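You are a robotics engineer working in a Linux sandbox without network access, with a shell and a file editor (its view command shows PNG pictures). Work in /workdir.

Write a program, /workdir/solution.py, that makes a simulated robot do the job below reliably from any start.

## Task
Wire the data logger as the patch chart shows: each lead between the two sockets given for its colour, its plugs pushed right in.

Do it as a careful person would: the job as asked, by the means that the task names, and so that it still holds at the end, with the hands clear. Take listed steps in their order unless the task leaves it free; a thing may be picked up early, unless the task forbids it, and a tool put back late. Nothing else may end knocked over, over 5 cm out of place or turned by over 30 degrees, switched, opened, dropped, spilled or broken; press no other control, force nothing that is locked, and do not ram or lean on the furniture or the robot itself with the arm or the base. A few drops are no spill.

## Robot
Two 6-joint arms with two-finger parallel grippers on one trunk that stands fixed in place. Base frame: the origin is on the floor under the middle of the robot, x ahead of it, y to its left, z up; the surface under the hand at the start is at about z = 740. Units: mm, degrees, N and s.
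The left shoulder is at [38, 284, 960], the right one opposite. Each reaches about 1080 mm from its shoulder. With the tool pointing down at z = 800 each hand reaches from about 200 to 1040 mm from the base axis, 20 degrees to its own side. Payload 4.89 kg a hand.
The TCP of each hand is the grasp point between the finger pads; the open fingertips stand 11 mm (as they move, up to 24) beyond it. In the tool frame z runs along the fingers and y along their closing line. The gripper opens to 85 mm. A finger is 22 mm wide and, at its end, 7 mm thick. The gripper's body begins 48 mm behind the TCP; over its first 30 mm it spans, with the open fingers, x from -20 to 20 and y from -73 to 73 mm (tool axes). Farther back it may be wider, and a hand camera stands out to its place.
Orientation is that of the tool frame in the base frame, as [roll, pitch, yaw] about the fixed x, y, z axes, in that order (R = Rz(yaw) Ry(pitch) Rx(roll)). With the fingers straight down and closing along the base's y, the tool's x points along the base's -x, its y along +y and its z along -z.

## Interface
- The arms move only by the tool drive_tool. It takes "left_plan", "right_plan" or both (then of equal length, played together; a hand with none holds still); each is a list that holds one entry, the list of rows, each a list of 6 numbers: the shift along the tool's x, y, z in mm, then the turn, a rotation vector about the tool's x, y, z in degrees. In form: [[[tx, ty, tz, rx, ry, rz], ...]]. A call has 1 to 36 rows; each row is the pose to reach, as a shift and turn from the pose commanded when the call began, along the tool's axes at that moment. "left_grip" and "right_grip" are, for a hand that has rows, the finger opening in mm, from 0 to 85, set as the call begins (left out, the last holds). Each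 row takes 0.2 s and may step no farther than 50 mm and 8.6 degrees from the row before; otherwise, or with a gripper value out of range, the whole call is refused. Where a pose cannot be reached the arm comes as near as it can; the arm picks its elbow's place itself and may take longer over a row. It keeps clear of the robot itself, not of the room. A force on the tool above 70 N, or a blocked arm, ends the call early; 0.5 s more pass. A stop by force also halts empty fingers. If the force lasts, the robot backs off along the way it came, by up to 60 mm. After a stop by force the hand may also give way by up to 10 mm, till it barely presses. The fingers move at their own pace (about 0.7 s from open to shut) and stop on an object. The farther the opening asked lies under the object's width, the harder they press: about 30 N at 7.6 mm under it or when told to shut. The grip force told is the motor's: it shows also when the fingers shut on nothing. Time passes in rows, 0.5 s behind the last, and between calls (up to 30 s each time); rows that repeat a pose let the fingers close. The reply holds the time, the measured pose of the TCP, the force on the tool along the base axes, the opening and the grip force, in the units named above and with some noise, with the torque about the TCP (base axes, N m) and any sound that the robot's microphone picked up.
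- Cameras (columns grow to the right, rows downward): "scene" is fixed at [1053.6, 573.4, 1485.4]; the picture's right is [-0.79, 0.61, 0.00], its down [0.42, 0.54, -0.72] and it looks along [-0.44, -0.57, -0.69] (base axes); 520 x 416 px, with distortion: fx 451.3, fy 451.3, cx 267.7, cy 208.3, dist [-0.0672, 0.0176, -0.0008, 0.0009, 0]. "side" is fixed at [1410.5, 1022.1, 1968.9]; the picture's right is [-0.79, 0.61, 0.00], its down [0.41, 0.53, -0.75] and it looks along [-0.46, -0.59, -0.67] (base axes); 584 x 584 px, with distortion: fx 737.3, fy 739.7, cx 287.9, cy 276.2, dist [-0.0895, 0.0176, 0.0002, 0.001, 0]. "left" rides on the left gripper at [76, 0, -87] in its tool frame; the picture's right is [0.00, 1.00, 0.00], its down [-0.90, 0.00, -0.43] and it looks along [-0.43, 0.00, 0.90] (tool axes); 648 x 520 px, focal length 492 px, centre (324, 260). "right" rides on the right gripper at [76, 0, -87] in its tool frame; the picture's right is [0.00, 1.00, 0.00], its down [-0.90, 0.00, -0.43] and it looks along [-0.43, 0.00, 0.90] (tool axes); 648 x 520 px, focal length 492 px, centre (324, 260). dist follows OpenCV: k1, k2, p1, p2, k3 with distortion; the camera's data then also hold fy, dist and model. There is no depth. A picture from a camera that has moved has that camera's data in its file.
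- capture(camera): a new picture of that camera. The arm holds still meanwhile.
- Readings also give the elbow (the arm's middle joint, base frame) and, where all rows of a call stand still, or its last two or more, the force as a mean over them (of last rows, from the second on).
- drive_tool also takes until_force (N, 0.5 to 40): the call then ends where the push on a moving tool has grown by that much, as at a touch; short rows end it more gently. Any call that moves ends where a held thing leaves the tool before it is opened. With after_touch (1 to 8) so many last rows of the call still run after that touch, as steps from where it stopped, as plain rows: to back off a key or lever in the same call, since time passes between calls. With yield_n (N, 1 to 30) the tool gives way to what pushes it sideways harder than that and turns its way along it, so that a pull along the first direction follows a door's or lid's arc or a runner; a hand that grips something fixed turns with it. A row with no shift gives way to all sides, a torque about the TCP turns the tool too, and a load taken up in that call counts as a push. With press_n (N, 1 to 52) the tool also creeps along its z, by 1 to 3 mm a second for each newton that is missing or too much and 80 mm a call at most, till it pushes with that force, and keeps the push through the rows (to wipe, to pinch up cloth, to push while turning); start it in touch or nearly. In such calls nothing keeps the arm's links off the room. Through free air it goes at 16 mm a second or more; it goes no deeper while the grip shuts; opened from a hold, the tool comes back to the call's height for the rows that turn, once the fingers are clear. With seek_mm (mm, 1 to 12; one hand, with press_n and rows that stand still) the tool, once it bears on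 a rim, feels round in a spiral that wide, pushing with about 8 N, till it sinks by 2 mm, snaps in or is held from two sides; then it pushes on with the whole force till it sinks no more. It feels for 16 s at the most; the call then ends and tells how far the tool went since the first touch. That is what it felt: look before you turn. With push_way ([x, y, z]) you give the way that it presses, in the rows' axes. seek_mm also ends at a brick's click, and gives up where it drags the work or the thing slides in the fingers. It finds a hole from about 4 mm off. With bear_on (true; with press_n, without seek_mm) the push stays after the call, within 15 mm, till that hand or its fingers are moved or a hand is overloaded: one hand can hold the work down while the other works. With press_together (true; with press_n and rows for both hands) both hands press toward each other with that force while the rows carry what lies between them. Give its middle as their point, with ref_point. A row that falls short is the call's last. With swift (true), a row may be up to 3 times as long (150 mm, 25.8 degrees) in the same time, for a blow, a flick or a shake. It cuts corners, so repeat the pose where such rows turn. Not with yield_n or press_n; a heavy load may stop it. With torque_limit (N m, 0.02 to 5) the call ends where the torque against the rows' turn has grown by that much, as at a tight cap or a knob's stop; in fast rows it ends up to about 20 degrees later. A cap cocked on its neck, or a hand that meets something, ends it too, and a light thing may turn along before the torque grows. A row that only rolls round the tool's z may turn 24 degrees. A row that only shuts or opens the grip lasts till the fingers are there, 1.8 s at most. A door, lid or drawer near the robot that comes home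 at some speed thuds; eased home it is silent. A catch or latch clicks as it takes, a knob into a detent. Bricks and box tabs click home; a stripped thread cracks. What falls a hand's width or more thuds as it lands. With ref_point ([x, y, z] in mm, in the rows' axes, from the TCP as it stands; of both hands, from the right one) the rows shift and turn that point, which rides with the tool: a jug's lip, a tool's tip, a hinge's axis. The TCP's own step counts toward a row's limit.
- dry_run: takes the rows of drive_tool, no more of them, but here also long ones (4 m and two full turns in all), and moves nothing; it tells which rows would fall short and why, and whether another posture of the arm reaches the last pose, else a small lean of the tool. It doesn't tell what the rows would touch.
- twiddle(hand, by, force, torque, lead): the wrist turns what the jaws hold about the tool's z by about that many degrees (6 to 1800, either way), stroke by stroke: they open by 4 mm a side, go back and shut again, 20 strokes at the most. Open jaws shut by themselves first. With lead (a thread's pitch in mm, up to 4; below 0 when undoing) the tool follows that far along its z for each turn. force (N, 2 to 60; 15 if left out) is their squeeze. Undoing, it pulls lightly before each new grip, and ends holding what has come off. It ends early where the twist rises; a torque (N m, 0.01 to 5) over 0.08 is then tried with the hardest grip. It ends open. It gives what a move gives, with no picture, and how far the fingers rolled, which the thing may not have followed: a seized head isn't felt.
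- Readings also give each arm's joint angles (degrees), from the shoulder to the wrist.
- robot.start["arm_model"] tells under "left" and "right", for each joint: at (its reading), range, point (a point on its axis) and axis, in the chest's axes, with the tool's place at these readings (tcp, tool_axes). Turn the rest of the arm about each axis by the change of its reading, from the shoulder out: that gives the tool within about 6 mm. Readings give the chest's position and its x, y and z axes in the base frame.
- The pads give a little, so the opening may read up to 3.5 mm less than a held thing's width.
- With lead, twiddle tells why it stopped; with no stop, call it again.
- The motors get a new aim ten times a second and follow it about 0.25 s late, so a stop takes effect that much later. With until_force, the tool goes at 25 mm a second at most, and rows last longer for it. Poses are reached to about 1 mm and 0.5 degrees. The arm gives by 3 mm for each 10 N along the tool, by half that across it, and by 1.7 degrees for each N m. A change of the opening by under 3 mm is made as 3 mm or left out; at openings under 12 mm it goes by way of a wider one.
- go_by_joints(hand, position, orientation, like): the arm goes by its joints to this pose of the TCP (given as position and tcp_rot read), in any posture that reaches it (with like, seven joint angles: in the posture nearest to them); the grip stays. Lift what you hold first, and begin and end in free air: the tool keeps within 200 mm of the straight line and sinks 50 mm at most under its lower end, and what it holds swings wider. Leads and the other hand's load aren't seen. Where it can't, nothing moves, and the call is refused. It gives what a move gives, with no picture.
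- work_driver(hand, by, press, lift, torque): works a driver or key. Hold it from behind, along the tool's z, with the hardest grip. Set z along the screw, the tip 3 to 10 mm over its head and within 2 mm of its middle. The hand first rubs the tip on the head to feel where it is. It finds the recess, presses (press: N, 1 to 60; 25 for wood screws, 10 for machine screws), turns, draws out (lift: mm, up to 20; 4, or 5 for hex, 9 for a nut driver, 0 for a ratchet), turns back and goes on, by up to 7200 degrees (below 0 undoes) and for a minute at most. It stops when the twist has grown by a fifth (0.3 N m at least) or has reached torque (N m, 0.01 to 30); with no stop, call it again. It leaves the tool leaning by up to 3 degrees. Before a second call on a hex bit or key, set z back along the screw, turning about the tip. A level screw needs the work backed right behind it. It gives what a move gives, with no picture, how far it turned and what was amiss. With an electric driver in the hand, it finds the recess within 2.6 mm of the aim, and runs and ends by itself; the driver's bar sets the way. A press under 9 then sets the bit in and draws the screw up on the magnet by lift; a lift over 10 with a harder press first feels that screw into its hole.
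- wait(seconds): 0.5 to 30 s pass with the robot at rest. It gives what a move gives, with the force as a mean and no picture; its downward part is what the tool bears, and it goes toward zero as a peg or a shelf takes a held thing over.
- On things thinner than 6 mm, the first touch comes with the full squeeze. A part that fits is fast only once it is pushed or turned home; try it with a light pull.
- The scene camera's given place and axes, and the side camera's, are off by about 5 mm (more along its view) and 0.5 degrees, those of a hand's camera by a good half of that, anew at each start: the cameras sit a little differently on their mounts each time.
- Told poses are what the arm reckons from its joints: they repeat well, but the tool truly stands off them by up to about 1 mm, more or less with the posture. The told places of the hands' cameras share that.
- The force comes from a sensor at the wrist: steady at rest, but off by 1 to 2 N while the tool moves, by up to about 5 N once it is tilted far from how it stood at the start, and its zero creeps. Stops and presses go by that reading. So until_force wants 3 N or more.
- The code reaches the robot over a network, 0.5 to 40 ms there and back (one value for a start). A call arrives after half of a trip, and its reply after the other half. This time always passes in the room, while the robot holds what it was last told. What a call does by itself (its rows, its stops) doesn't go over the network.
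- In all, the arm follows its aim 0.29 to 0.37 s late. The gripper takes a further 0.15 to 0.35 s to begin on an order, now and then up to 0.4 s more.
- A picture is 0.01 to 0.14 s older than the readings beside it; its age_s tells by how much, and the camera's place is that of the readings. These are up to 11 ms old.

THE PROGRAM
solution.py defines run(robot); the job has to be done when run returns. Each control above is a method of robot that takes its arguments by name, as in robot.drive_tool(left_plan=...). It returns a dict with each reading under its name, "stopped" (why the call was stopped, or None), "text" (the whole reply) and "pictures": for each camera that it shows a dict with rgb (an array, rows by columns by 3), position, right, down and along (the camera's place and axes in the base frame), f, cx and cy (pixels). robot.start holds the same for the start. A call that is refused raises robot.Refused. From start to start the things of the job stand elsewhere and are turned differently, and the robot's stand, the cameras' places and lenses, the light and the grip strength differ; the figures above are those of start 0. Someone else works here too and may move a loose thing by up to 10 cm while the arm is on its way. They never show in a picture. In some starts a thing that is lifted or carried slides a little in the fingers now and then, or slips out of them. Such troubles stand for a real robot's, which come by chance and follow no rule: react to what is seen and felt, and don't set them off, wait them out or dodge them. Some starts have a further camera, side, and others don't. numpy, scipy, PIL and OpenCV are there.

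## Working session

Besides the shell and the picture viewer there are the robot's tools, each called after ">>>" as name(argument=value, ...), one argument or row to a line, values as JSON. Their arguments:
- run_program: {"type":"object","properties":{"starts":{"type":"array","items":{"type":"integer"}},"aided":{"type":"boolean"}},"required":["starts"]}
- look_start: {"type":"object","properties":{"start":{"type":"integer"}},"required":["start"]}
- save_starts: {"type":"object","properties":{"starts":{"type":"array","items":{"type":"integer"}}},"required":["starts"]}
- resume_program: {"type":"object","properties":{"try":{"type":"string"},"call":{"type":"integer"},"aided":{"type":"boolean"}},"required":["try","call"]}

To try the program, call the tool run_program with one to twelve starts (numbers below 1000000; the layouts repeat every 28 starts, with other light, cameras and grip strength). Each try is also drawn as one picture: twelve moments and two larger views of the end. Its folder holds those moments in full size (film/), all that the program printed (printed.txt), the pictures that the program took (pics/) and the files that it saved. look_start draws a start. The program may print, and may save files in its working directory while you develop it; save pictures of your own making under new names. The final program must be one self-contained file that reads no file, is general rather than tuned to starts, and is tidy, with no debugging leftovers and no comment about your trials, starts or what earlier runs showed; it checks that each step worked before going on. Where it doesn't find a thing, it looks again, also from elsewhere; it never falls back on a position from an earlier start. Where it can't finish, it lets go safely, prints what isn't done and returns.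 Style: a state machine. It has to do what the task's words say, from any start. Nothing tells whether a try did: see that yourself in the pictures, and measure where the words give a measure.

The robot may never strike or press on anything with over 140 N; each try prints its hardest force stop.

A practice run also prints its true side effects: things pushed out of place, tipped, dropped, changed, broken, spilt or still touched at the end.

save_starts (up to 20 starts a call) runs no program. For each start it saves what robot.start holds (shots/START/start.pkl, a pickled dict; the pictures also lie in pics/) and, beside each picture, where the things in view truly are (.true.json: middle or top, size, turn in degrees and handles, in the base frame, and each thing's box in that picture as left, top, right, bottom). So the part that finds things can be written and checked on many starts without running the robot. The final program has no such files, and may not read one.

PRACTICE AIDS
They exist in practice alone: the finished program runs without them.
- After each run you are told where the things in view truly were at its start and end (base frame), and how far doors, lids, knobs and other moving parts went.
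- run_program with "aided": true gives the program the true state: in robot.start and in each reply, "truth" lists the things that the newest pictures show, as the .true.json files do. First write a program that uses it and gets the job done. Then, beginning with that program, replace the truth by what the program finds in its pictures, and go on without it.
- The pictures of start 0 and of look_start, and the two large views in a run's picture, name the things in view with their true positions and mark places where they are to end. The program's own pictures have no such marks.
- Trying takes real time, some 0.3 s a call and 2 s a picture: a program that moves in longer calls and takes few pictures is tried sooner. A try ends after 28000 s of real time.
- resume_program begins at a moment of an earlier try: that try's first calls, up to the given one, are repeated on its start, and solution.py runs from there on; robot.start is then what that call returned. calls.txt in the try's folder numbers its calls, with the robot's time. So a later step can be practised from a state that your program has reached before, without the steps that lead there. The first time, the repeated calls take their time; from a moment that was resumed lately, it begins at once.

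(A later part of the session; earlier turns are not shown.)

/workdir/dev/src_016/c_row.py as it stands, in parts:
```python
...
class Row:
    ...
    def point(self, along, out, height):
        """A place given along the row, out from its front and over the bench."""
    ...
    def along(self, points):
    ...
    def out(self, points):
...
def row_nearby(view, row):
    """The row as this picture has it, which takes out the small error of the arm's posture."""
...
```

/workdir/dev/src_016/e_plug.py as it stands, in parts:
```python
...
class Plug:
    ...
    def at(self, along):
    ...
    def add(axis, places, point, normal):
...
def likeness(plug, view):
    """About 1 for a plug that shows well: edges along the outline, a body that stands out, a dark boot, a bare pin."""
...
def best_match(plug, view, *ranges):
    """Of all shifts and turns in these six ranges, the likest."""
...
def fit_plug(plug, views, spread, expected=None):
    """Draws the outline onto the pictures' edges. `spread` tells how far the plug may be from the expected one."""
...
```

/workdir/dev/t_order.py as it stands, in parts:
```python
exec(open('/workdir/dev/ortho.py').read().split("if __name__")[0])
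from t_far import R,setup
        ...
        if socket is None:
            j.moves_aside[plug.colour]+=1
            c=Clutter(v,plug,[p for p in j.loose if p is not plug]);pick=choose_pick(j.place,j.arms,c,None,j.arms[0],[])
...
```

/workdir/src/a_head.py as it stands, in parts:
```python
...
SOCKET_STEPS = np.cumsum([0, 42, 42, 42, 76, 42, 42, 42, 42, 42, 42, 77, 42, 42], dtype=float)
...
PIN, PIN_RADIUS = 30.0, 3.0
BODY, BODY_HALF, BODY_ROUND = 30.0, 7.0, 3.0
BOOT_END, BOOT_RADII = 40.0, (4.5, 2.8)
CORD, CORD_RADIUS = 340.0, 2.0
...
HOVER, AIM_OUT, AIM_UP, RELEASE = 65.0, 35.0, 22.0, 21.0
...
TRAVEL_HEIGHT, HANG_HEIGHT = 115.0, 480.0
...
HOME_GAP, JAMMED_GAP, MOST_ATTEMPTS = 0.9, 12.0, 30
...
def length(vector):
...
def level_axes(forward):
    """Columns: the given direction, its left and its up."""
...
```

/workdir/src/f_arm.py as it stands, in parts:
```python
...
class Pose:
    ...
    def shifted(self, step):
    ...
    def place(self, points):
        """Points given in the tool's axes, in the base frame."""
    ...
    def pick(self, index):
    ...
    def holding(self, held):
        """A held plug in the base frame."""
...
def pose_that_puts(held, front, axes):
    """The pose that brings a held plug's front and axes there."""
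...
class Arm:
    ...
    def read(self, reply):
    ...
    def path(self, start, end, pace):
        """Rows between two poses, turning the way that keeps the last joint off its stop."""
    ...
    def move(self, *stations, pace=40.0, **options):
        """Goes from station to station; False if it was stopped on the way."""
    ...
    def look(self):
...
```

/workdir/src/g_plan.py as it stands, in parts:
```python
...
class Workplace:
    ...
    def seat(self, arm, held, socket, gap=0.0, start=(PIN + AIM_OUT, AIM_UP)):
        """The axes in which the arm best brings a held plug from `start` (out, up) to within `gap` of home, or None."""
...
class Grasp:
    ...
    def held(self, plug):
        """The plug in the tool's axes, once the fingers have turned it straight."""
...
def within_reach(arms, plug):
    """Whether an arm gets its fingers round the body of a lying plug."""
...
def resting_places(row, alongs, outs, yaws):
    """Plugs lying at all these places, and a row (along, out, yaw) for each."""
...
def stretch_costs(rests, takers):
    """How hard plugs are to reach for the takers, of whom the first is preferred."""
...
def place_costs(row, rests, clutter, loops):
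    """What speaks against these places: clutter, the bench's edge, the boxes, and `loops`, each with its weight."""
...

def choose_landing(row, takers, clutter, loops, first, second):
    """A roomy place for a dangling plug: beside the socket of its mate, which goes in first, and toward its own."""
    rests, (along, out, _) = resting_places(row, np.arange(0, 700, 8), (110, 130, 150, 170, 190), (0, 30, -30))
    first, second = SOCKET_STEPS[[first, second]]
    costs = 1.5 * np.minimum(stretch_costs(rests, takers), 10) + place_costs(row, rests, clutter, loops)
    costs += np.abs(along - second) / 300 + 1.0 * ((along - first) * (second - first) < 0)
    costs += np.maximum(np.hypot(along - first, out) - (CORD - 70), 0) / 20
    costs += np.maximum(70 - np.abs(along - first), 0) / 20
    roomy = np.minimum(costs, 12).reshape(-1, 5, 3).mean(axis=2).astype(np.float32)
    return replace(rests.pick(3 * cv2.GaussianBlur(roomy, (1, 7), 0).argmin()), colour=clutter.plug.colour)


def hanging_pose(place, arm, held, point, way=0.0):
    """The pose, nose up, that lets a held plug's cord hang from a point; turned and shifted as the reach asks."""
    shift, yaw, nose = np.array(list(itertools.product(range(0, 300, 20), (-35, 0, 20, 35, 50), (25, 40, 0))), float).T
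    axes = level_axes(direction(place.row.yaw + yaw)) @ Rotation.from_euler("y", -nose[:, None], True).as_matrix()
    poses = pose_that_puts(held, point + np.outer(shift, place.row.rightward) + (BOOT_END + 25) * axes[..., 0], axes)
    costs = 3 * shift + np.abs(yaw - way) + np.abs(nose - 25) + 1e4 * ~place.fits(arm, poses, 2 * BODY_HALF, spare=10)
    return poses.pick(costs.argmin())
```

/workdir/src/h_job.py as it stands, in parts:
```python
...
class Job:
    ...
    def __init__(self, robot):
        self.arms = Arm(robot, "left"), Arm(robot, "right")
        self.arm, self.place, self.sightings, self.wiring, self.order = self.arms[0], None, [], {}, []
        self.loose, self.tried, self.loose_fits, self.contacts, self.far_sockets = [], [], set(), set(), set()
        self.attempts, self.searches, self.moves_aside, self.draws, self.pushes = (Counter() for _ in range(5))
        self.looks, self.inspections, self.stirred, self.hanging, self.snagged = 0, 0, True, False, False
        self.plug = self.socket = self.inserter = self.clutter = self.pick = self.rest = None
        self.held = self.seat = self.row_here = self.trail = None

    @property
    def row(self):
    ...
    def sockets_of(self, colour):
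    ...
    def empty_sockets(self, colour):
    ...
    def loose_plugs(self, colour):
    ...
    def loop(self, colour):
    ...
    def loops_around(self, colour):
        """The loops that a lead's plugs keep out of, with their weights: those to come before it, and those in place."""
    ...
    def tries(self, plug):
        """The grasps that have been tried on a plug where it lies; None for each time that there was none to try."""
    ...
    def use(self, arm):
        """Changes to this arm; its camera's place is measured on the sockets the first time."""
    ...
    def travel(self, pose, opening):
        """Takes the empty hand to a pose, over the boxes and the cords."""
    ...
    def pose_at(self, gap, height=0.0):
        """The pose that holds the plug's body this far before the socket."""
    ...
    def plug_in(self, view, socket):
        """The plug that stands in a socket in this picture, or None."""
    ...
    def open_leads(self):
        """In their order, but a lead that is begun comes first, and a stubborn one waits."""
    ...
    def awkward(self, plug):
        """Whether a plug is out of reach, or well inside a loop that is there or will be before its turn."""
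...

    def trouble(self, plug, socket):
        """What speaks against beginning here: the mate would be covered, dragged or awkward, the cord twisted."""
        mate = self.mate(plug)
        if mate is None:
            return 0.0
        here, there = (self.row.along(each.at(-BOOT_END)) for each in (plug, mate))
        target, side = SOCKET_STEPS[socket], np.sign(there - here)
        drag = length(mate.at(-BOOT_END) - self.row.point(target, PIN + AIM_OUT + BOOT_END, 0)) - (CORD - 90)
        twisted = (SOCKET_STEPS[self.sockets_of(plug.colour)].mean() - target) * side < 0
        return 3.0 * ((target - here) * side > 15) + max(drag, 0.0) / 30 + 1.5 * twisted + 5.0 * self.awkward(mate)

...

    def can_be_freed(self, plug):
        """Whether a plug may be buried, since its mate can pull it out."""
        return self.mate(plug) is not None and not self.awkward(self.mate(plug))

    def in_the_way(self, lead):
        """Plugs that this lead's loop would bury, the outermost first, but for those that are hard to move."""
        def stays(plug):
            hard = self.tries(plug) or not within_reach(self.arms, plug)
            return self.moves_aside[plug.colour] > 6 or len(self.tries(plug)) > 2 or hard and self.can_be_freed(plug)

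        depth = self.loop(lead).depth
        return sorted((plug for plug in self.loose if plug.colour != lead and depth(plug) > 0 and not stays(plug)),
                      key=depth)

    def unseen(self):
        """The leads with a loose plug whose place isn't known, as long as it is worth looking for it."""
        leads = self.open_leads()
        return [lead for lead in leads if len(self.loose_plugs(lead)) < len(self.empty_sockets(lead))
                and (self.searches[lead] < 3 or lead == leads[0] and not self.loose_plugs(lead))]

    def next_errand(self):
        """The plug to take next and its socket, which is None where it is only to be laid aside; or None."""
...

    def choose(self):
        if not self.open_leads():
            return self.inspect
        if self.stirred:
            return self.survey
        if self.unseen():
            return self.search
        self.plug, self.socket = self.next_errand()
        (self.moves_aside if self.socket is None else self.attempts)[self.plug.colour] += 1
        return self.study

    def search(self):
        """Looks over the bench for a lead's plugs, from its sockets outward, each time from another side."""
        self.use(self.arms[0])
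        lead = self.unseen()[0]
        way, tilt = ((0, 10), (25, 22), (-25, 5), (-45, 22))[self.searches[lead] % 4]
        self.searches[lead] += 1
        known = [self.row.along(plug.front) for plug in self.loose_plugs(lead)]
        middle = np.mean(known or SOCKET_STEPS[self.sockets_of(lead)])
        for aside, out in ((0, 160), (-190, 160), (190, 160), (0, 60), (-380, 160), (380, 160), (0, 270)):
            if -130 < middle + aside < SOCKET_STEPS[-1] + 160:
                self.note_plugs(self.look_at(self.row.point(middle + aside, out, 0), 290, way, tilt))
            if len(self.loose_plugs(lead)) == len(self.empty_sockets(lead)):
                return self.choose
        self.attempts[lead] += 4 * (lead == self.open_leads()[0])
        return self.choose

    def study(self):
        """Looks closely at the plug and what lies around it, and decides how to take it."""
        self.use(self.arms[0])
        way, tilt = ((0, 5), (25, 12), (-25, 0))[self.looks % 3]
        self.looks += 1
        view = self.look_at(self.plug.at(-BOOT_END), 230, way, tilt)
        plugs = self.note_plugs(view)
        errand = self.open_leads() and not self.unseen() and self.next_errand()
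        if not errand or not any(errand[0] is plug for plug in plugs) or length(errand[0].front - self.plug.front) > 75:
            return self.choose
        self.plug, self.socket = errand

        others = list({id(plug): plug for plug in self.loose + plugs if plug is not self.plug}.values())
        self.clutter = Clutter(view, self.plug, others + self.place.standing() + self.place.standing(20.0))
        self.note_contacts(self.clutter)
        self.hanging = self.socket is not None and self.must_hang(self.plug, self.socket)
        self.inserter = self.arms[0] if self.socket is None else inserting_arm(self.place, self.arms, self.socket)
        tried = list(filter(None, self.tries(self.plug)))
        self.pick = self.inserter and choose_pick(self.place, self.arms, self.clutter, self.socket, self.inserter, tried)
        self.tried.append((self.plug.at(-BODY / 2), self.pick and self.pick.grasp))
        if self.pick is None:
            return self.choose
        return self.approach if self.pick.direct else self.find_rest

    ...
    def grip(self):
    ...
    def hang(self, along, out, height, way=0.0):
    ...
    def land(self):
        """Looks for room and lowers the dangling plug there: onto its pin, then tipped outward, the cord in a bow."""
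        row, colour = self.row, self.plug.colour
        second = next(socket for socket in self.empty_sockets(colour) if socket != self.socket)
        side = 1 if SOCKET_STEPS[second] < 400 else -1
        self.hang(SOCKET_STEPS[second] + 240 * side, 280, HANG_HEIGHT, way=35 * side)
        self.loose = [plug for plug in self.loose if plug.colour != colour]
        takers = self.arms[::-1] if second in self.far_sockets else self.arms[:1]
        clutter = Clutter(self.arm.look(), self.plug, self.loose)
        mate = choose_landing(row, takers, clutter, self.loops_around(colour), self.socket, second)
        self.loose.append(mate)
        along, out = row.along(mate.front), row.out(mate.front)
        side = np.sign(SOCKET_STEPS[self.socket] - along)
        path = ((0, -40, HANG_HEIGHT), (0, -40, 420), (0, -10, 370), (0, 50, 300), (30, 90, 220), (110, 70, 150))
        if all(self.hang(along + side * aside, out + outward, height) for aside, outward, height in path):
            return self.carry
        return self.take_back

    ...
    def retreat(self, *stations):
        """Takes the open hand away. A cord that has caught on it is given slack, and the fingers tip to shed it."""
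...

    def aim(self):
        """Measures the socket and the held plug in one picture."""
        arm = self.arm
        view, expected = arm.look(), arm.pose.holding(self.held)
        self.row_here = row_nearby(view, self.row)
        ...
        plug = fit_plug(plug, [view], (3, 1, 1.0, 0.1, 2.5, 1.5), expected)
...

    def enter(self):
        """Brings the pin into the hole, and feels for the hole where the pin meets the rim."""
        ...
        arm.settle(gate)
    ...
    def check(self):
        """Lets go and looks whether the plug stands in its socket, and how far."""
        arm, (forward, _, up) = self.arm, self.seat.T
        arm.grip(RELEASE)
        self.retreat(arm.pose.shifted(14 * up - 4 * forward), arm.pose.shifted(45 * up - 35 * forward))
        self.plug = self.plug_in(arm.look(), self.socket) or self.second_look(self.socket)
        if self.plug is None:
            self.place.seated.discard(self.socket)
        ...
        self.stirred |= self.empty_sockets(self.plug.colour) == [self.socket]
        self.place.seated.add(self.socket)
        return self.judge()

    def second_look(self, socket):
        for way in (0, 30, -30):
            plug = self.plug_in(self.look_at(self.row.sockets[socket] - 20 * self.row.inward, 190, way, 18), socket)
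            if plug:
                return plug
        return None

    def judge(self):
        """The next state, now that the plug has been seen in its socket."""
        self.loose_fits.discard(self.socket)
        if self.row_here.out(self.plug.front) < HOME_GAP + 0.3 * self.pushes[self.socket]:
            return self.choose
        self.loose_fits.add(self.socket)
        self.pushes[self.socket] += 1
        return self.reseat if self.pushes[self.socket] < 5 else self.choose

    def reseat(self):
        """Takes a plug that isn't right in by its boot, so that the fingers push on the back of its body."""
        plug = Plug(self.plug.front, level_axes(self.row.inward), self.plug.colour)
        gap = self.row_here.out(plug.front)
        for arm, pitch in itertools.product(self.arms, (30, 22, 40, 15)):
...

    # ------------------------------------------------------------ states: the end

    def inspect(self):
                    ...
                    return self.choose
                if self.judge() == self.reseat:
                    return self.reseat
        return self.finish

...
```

```bash
cd /workdir && cat dev/ed.py && rm -rf dev/src_017 && cp -r src dev/src_017 && cat > /tmp/e1.py <<'EOF'
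import sys; sys.path.insert(0,'/workdir/dev')
from ed import sub, between
G,H,A='/workdir/src/g_plan.py','/workdir/src/h_job.py','/workdir/src/a_head.py'
s=open(G).read()
a=s.index('def choose_landing('); b=s.index('def hanging_pose(')
s=s[:a]+'''def choose_landing(row, takers, clutter, loops, sockets, side):
    """A roomy place for a dangling plug: on this side of the first socket, which its mate takes, toward the second."""
    first, second = SOCKET_STEPS[sockets]
    alongs, outs, yaws = first + side * np.arange(40, 260, 8), (100, 115, 130, 145), (0, 30, -30)
    rests, (along, out, _) = resting_places(row, alongs, outs, yaws)
    costs = 1.5 * np.minimum(stretch_costs(rests, takers), 10) + place_costs(row, rests, clutter, loops)
    costs += np.abs(along - second) / 300 + np.maximum(70 - np.abs(along - first), 0) / 20
    costs += np.maximum(np.hypot(along - first, out) - (CORD - 90), 0) / 20 + np.maximum(out - 130, 0) / 30
    for there in (row.along(other.at(-BODY)) for other in clutter.others):
        costs += 1.0 * ((along - there) * (first - there) < 0)
    roomy = np.minimum(costs, 12).reshape(len(alongs), len(outs), -1).mean(axis=2).astype(np.float32)
    return replace(rests.pick(len(yaws) * cv2.GaussianBlur(roomy, (1, 7), 0).argmin()), colour=clutter.plug.colour)


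'''+s[b:]
open(G,'w').write(s)

s=open(H).read()
def rep(a,b):
    global s
    assert s.count(a)==1,(s.count(a),a)
    s=s.replace(a,b)
def span(a,b,new):
    global s
    i=s.index(a); j=s.index(b,i); s=s[:i]+new+s[j:]
rep('''        self.attempts, self.searches, self.moves_aside, self.draws, self.pushes = (Counter() for _ in range(5))
''','''        self.attempts, self.setbacks, self.searches, self.moves_aside = (Counter() for _ in range(4))
        self.draws, self.pushes, self.pulls, self.insertions = Counter(), Counter(), Counter(), {}
''')
rep('''        self.held = self.seat = self.row_here = self.trail = None
''','''        self.held = self.seat = self.row_here = self.trail = self.side = None
''')
span('    def trouble(self','    def can_be_freed','''    def onward(self, socket):
        """1 where the other socket of its lead lies to the right of this one, else -1."""
        return 1 if socket == self.sockets_of(self.wiring[socket])[0] else -1

    def bend(self, plug, socket):
        """1 where the cord bends to the right on its way to the mate, else -1. It keeps that bend of itself."""
        mate = self.mate(plug)
        if mate is None:
            return self.onward(socket)
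        return 1 if (plug.at(-BOOT_END) - mate.at(-BOOT_END)) @ (plug.axes + mate.axes)[:, 1] > 0 else -1

    def twist(self, plug, socket):
        """The cost of wiring a lead against its bend: between sockets that are near each other it would curl up."""
        span = np.ptp(SOCKET_STEPS[self.sockets_of(plug.colour)])
        return np.interp(span, (160, 240), (6.0, 1.5)) * (self.bend(plug, socket) != self.onward(socket))

    def trouble(self, plug, socket):
        """What speaks against leaving the mate where it lies: it would be covered or dragged, or it is awkward."""
        mate = self.mate(plug)
        if mate is None:
            return 0.0
        here, there = (self.row.along(each.at(-BOOT_END)) for each in (plug, mate))
        target = SOCKET_STEPS[socket]
        drag = length(mate.at(-BOOT_END) - self.row.point(target, PIN + AIM_OUT + BOOT_END, 0)) - (CORD - 90)
        return 3.0 * ((target - here) * np.sign(there - here) > 15) + max(drag, 0.0) / 30 + 5.0 * self.awkward(mate)

    def crossers(self, lead):
        """The loose plugs of the untouched leads that cross this one."""
        return [plug for plug in self.loose
                if frozenset((lead, plug.colour)) in self.contacts and len(self.empty_sockets(plug.colour)) == 2]

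    def must_hang(self, plug, socket):
        """Whether the lead has to be lifted free on the way to this socket, and still can be."""
        lead = plug.colour
        return (len(self.empty_sockets(lead)) == 2 and self.draws[lead] < 3 and socket not in self.far_sockets
                and bool(self.crossers(lead) or self.trouble(plug, socket) > 2.5))

    def hanging_cost(self, plug, socket):
        """A lead lifted by the end next to a crossing takes the other one along; and its mate needs room to land."""
        side, here = self.bend(plug, socket), self.row.along(plug.at(-BOOT_END))
        hooked = any((here - self.row.along(other.at(-BOOT_END))) * side > 0 for other in self.crossers(plug.colour))
        crowd = sum(abs(self.row.along(other.front) - SOCKET_STEPS[socket] - 90 * side) < 60
                    for other in self.loose if other.colour != plug.colour)
        return 2.5 + 2.0 * hooked + 1.2 * crowd

    def best_pair(self, lead):
        """The plug of a lead that goes in next and its socket, or None."""
        def cost(pair):
            plug, socket = pair
            return ((self.hanging_cost if self.must_hang(*pair) else self.trouble)(*pair) + self.twist(*pair)
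                    + abs(SOCKET_STEPS[socket] - self.row.along(plug.front)) / 300 + 3 * (socket in self.far_sockets)
                    + 6 * self.awkward(plug) + 4 * (len(self.tries(plug)) // 3))

        return min(itertools.product(self.loose_plugs(lead), self.empty_sockets(lead)), key=cost, default=None)

''')
span('    def in_the_way(self','    def unseen(self','''    def in_the_way(self, lead):
        """Plugs that this lead's loop would bury, the outermost first, but for those that are hard to move."""
        def stays(plug):
            moves = self.moves_aside[lead, plug.colour]
            hard = self.tries(plug) or moves > 1 or not within_reach(self.arms, plug)
            return (depth(plug) <= 14 * moves or moves > 4 or len(self.tries(plug)) > 2
                    or hard and self.can_be_freed(plug))

        depth = self.loop(lead).depth
        return sorted((plug for plug in self.loose if plug.colour != lead and not stays(plug)), key=depth)

''')
span('    def choose(self):','    def search(self):','''    def can_unplug(self, socket):
        return socket not in self.far_sockets and self.pulls[socket] < 2

    def choose(self):
        if not self.open_leads():
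            return self.inspect
        if self.stirred:
            return self.survey
        lead = self.open_leads()[0]
        for self.socket in self.place.seated.intersection(self.sockets_of(lead)):
            if self.setbacks[lead] > 3 and self.can_unplug(self.socket):
                return self.unplug
        if self.unseen():
            return self.search
        self.plug, self.socket = self.next_errand()
        if self.socket is None:
            self.moves_aside[lead, self.plug.colour] += 1
        else:
            self.attempts[lead] += 1
        return self.study

''')
rep('''        self.attempts[lead] += 4 * (lead == self.open_leads()[0])
''','''        self.attempts[lead] += 3 * (lead == self.open_leads()[0])
        self.setbacks[lead] += 2
''')
rep('''        self.hanging = self.socket is not None and self.must_hang(self.plug, self.socket)
''','''        if self.socket is not None:
            self.hanging, self.side = self.must_hang(self.plug, self.socket), self.bend(self.plug, self.socket)
            self.setbacks[self.plug.colour] += 1
''')
rep('''        side = 1 if SOCKET_STEPS[second] < 400 else -1
        self.hang(SOCKET_STEPS[second] + 240 * side, 280, HANG_HEIGHT, way=35 * side)
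''','''        middle = SOCKET_STEPS[self.socket] + 140 * self.side
        away = 1 if middle < 400 else -1
        self.hang(middle + 240 * away, 280, HANG_HEIGHT, way=35 * away)
''')
rep('''self.loops_around(colour), self.socket, second)''','''self.loops_around(colour), [self.socket, second], self.side)''')
rep('''        side = np.sign(SOCKET_STEPS[self.socket] - along)
        path''','''        path''')
rep('''self.hang(along + side * aside, out''','''self.hang(along - self.side * aside, out''')
span('    def aim(self):','    def enter(self):','''    def measure_held(self):
        """Measures the socket and the held plug in one picture; False if the plug isn't there."""
        arm = self.arm
        view, expected = arm.look(), arm.pose.holding(self.held)
        self.row_here = row_nearby(view, self.row)
        plug = best_match(expected, view, np.arange(-8, 8.1), [0], (-4, -2, 0, 2, 4), [0], (-10, 0, 10), [0])
        plug = fit_plug(plug, [view], (3, 1, 1.0, 0.1, 2.5, 1.5), expected)
        if arm.width < BODY_HALF or likeness(plug, view) < 0.35:
            return False
        self.held = arm.pose.held(plug)
        return True

    def aim(self):
        if not self.measure_held():
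            return self.take_back
        self.seat = self.place.seat(self.arm, self.held, self.socket, start=(PIN + 10, 4))
        self.insertions[self.socket] = self.pick, self.held, self.seat, self.side
        return self.take_back if self.seat is None else self.enter

''')
rep('''        arm, (forward, _, up) = self.arm, self.seat.T
        arm.grip(RELEASE)
        self.retreat(arm.pose.shifted(14 * up - 4 * forward), arm.pose.shifted(45 * up - 35 * forward))
        self.plug = self.plug_in(arm.look(), self.socket) or self.second_look(self.socket)
''','''        self.arm.grip(RELEASE)
        self.retreat(*self.way_off(self.arm.pose))
        self.plug = self.plug_in(self.arm.look(), self.socket) or self.second_look(self.socket)
''')
rep('''        self.place.seated.add(self.socket)
        return self.judge()
''','''        self.place.seated.add(self.socket)
        self.setbacks[self.plug.colour] = 0
        return self.judge()

    def way_off(self, pose):
        """The stations by which the open fingers leave a plug in its socket."""
        forward, _, up = self.seat.T
        return pose.shifted(14 * up - 4 * forward), pose.shifted(45 * up - 35 * forward)
''')
span('    def judge(self):','    def reseat(self):','''    def judge(self):
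        """The next state, now that the plug has been seen in its socket."""
        pushes = self.pushes[self.socket]
        self.loose_fits.discard(self.socket)
        if self.row_here.out(self.plug.front) < HOME_GAP + 0.2 * min(pushes, 3):
            return self.choose
        self.loose_fits.add(self.socket)
        self.pushes[self.socket] += 1
        if pushes == 3 and self.can_unplug(self.socket):
            return self.unplug
        return self.reseat if pushes < 7 else self.choose

''')
rep('''    # ------------------------------------------------------------ states: the end
''','''    def unplug(self):
        """Pulls a plug out again: one that won't go home, or one whose mate can't be got at, to lift the lead free."""
        socket, colour = self.socket, self.wiring[self.socket]
        self.pulls[socket] += 1
        self.pick, self.held, self.seat, self.side = self.insertions[socket]
        self.use(self.pick.arm)
        arm, self.plug = self.arm, self.second_look(socket)
        if self.plug is None:
            self.place.seated.discard(socket)
            return self.choose
        pose = self.pose_at(self.row_here.out(self.plug.front))
        near, far = self.way_off(pose)
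        self.travel(far, RELEASE)
        if not arm.move(near, pose, pace=5, until_force=8):
            return self.check
        arm.grip(0)
        arm.move(pose.shifted(-(PIN + 15) * self.row.inward), pace=3)
        arm.move(self.pose_at(PIN + AIM_OUT, AIM_UP), pace=10, until_force=14)
        if not self.measure_held():
            return self.check
        self.place.seated.discard(socket)
        self.searches[colour] = self.setbacks[colour] = 0
        self.trail = [pose_that_puts(self.held, self.row.point(SOCKET_STEPS[socket], 90, 45), level_axes(self.row.inward))]
        return self.draw_out if len(self.empty_sockets(colour)) == 2 else self.carry

    # ------------------------------------------------------------ states: the end
''')
rep('''                if self.judge() == self.reseat:
                    return self.reseat
''','''                state = self.judge()
                if state != self.choose:
                    return state
''')
open(H,'w').write(s)
EOF
python /tmp/e1.py && sh dev/build.sh && sed -i 's/j.moves_aside\[plug.colour\]+=1/j.moves_aside[j.open_leads()[0],plug.colour]+=1/' dev/t_order.py && cd dev && timeout 550 python t_order.py 0,1,4,6,7,11,14,15,16,18,19,20
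```

```text
def sub(f,a,b,n=1):
    f='/workdir/src/'+f+'.py' if '/' not in f else f
    s=open(f).read(); assert s.count(a)==n,(f,a,s.count(a)); open(f,'w').write(s.replace(a,b))
def between(f,a,b,new):
    """replaces from the start of a up to (not including) b"""
    f='/workdir/src/'+f+'.py'
    s=open(f).read(); assert s.count(a)==1,(a,s.count(a)); i=s.index(a); j=s.index(b,i) if b else len(s); open(f,'w').write(s[:i]+new+s[j:])
2050 solution.py
0 yel blu gre red pur ora gre | blu(212,62,-14)>(205,166,0) gre(55,122,4)>(50,182,0) y150:4H y100:1 b262:6 b205:3 r314:5 r364:0 g50:2 g3:7 ora(501,144,-20)>None p457:11 p405:10 o550:12H o501:8 g606:9 g660:13 4s
1 blu yel red gre pur ora gre | red(296,82,-7)>None yel(118,87,-2)>(108,134,0) b197:3H b241:6 y108:4H y66:1 r296:5 r347:0 g59:2 g10:7 ora(523,124,1)>None p455:11 p407:10 o576:12H o523:8 g646:9 g698:13 4s
4 yel blu gre red ora pur gre | blu(212,129,35)>(229,134,0) gre(56,94,-5)>(44,187,35) y154:4 y102:1R b229:3H b253:6 r311:5 r358:0R g44:7H g5:2 pur(397,115,6)>(385,151,15) pur(449,109,7)>None o535:12 o483:8 p385:10H p449:11 g662:9 g708:13 5s
6 yel blu red gre pur ora gre | blu(210,52,2)>(219,134,0) y89:1 y138:4 b262:6 b219:3 gre(12,121,-23)>(9,151,15) r309:0H r359:5 g9:7H g-35:2 ora(562,79,-31)>(562,135,-15) ora(515,55,-30)>None p456:11H p406:10 o562:12H o515:8 g654:9 g703:13 5s
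7 yel blu red gre pur ora gre | gre(52,78,13)>(50,187,35) y104:1R y153:4 red(288,53,6)>(315,167,-15) b263:6 b221:3 r315:5 r340:0R g50:7H g1:2 ora(523,53,0)>(547,167,-15) p471:11 p419:10 o576:12 o547:8 g641:9 g691:13 4s
11 pur blu yel red gre ora gre | ora(508,86,15)>(548,182,0) p450:11H p400:10 red(292,94,22)>(304,134,0) yel(145,130,26)>None b238:6H b187:3 gre(30,86,31)>(61,183,15) y93:1H y145:4 r304:5 r342:0 g61:2 g-16:7 o558:12 o548:8 g646:9 g697:13 4s
14 yel red blu gre pur ora gre | gre(34,57,-5)>(32,151,15) y163:4 y111:1 gre(-18,52,-6)>(-30,139,35) blu(210,118,-22)>None r314:5H r265:0 b258:6H b210:3 g32:2 g-30:7 ora(530,81,-0)>(546,182,0) p448:11 p400:10 o582:12 o546:8 g661:9 g712:13 4s
15 yel blu red gre pur ora gre | blu(201,78,1)>(210,150,0) y141:4H y90:1 b253:6 b210:3 gre(21,115,33)>(28,139,35) r311:5 r360:0 g28:2 g-23:7 ora(511,127,2)>None p455:11 p405:10 o563:12H o511:8 g641:9 g691:13 4s
16 yel blu red gre pur ora gre | blu(211,56,4)>(221,134,0) y152:4 y100:1 b263:6 b221:3 gre(-3,52,5)>(14,139,35) r308:5 r360:0 g14:2 g-55:7 ora(522,77,-4)>(544,182,0) p465:11H p417:10 o573:12 o544:8 g664:9 g711:13 4s
18 yel blu red gre pur ora gre | y157:4 y105:1 b267:6 b215:3 gre(25,113,-21)>(31,151,15) r305:5 r356:0 g31:7H g-22:2 ora(520,59,-9)>None p452:11 p400:10 o571:12H o520:8 g634:9 g686:13 3s
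19 blu yel red gre pur ora gre | yel(119,86,26)>(140,183,15) red(287,63,-2)>(294,150,0) b246:6H b195:3 y70:1 y140:4 r294:5 r339:0 g10:2 g-40:7 ora(525,63,-9)>(536,183,-15) p458:11 p406:10 o579:12 o536:8 g650:9 g694:13 4s
20 yel blu red gre pur ora gre | blu(207,111,11)>(213,150,0) gre(113,169,2)>None y75:1R y126:4 red(296,64,8)>(308,119,15) b258:6 b213:3 red(308,119,15)>(316,182,0) g61:2H g113:7 r316:5 r349:0R ora(529,62,5)>(563,167,15) p460:11 p408:10 o580:12 o563:8 g623:9 g674:13 6s
```

```bash
cd /workdir && timeout 300 python dev/fake.py 2 30 2>&1 | tail -5
```

```text
find read surv ybgrpoG sear sear sear 
#61 1 yellow(95,50,-14):
```

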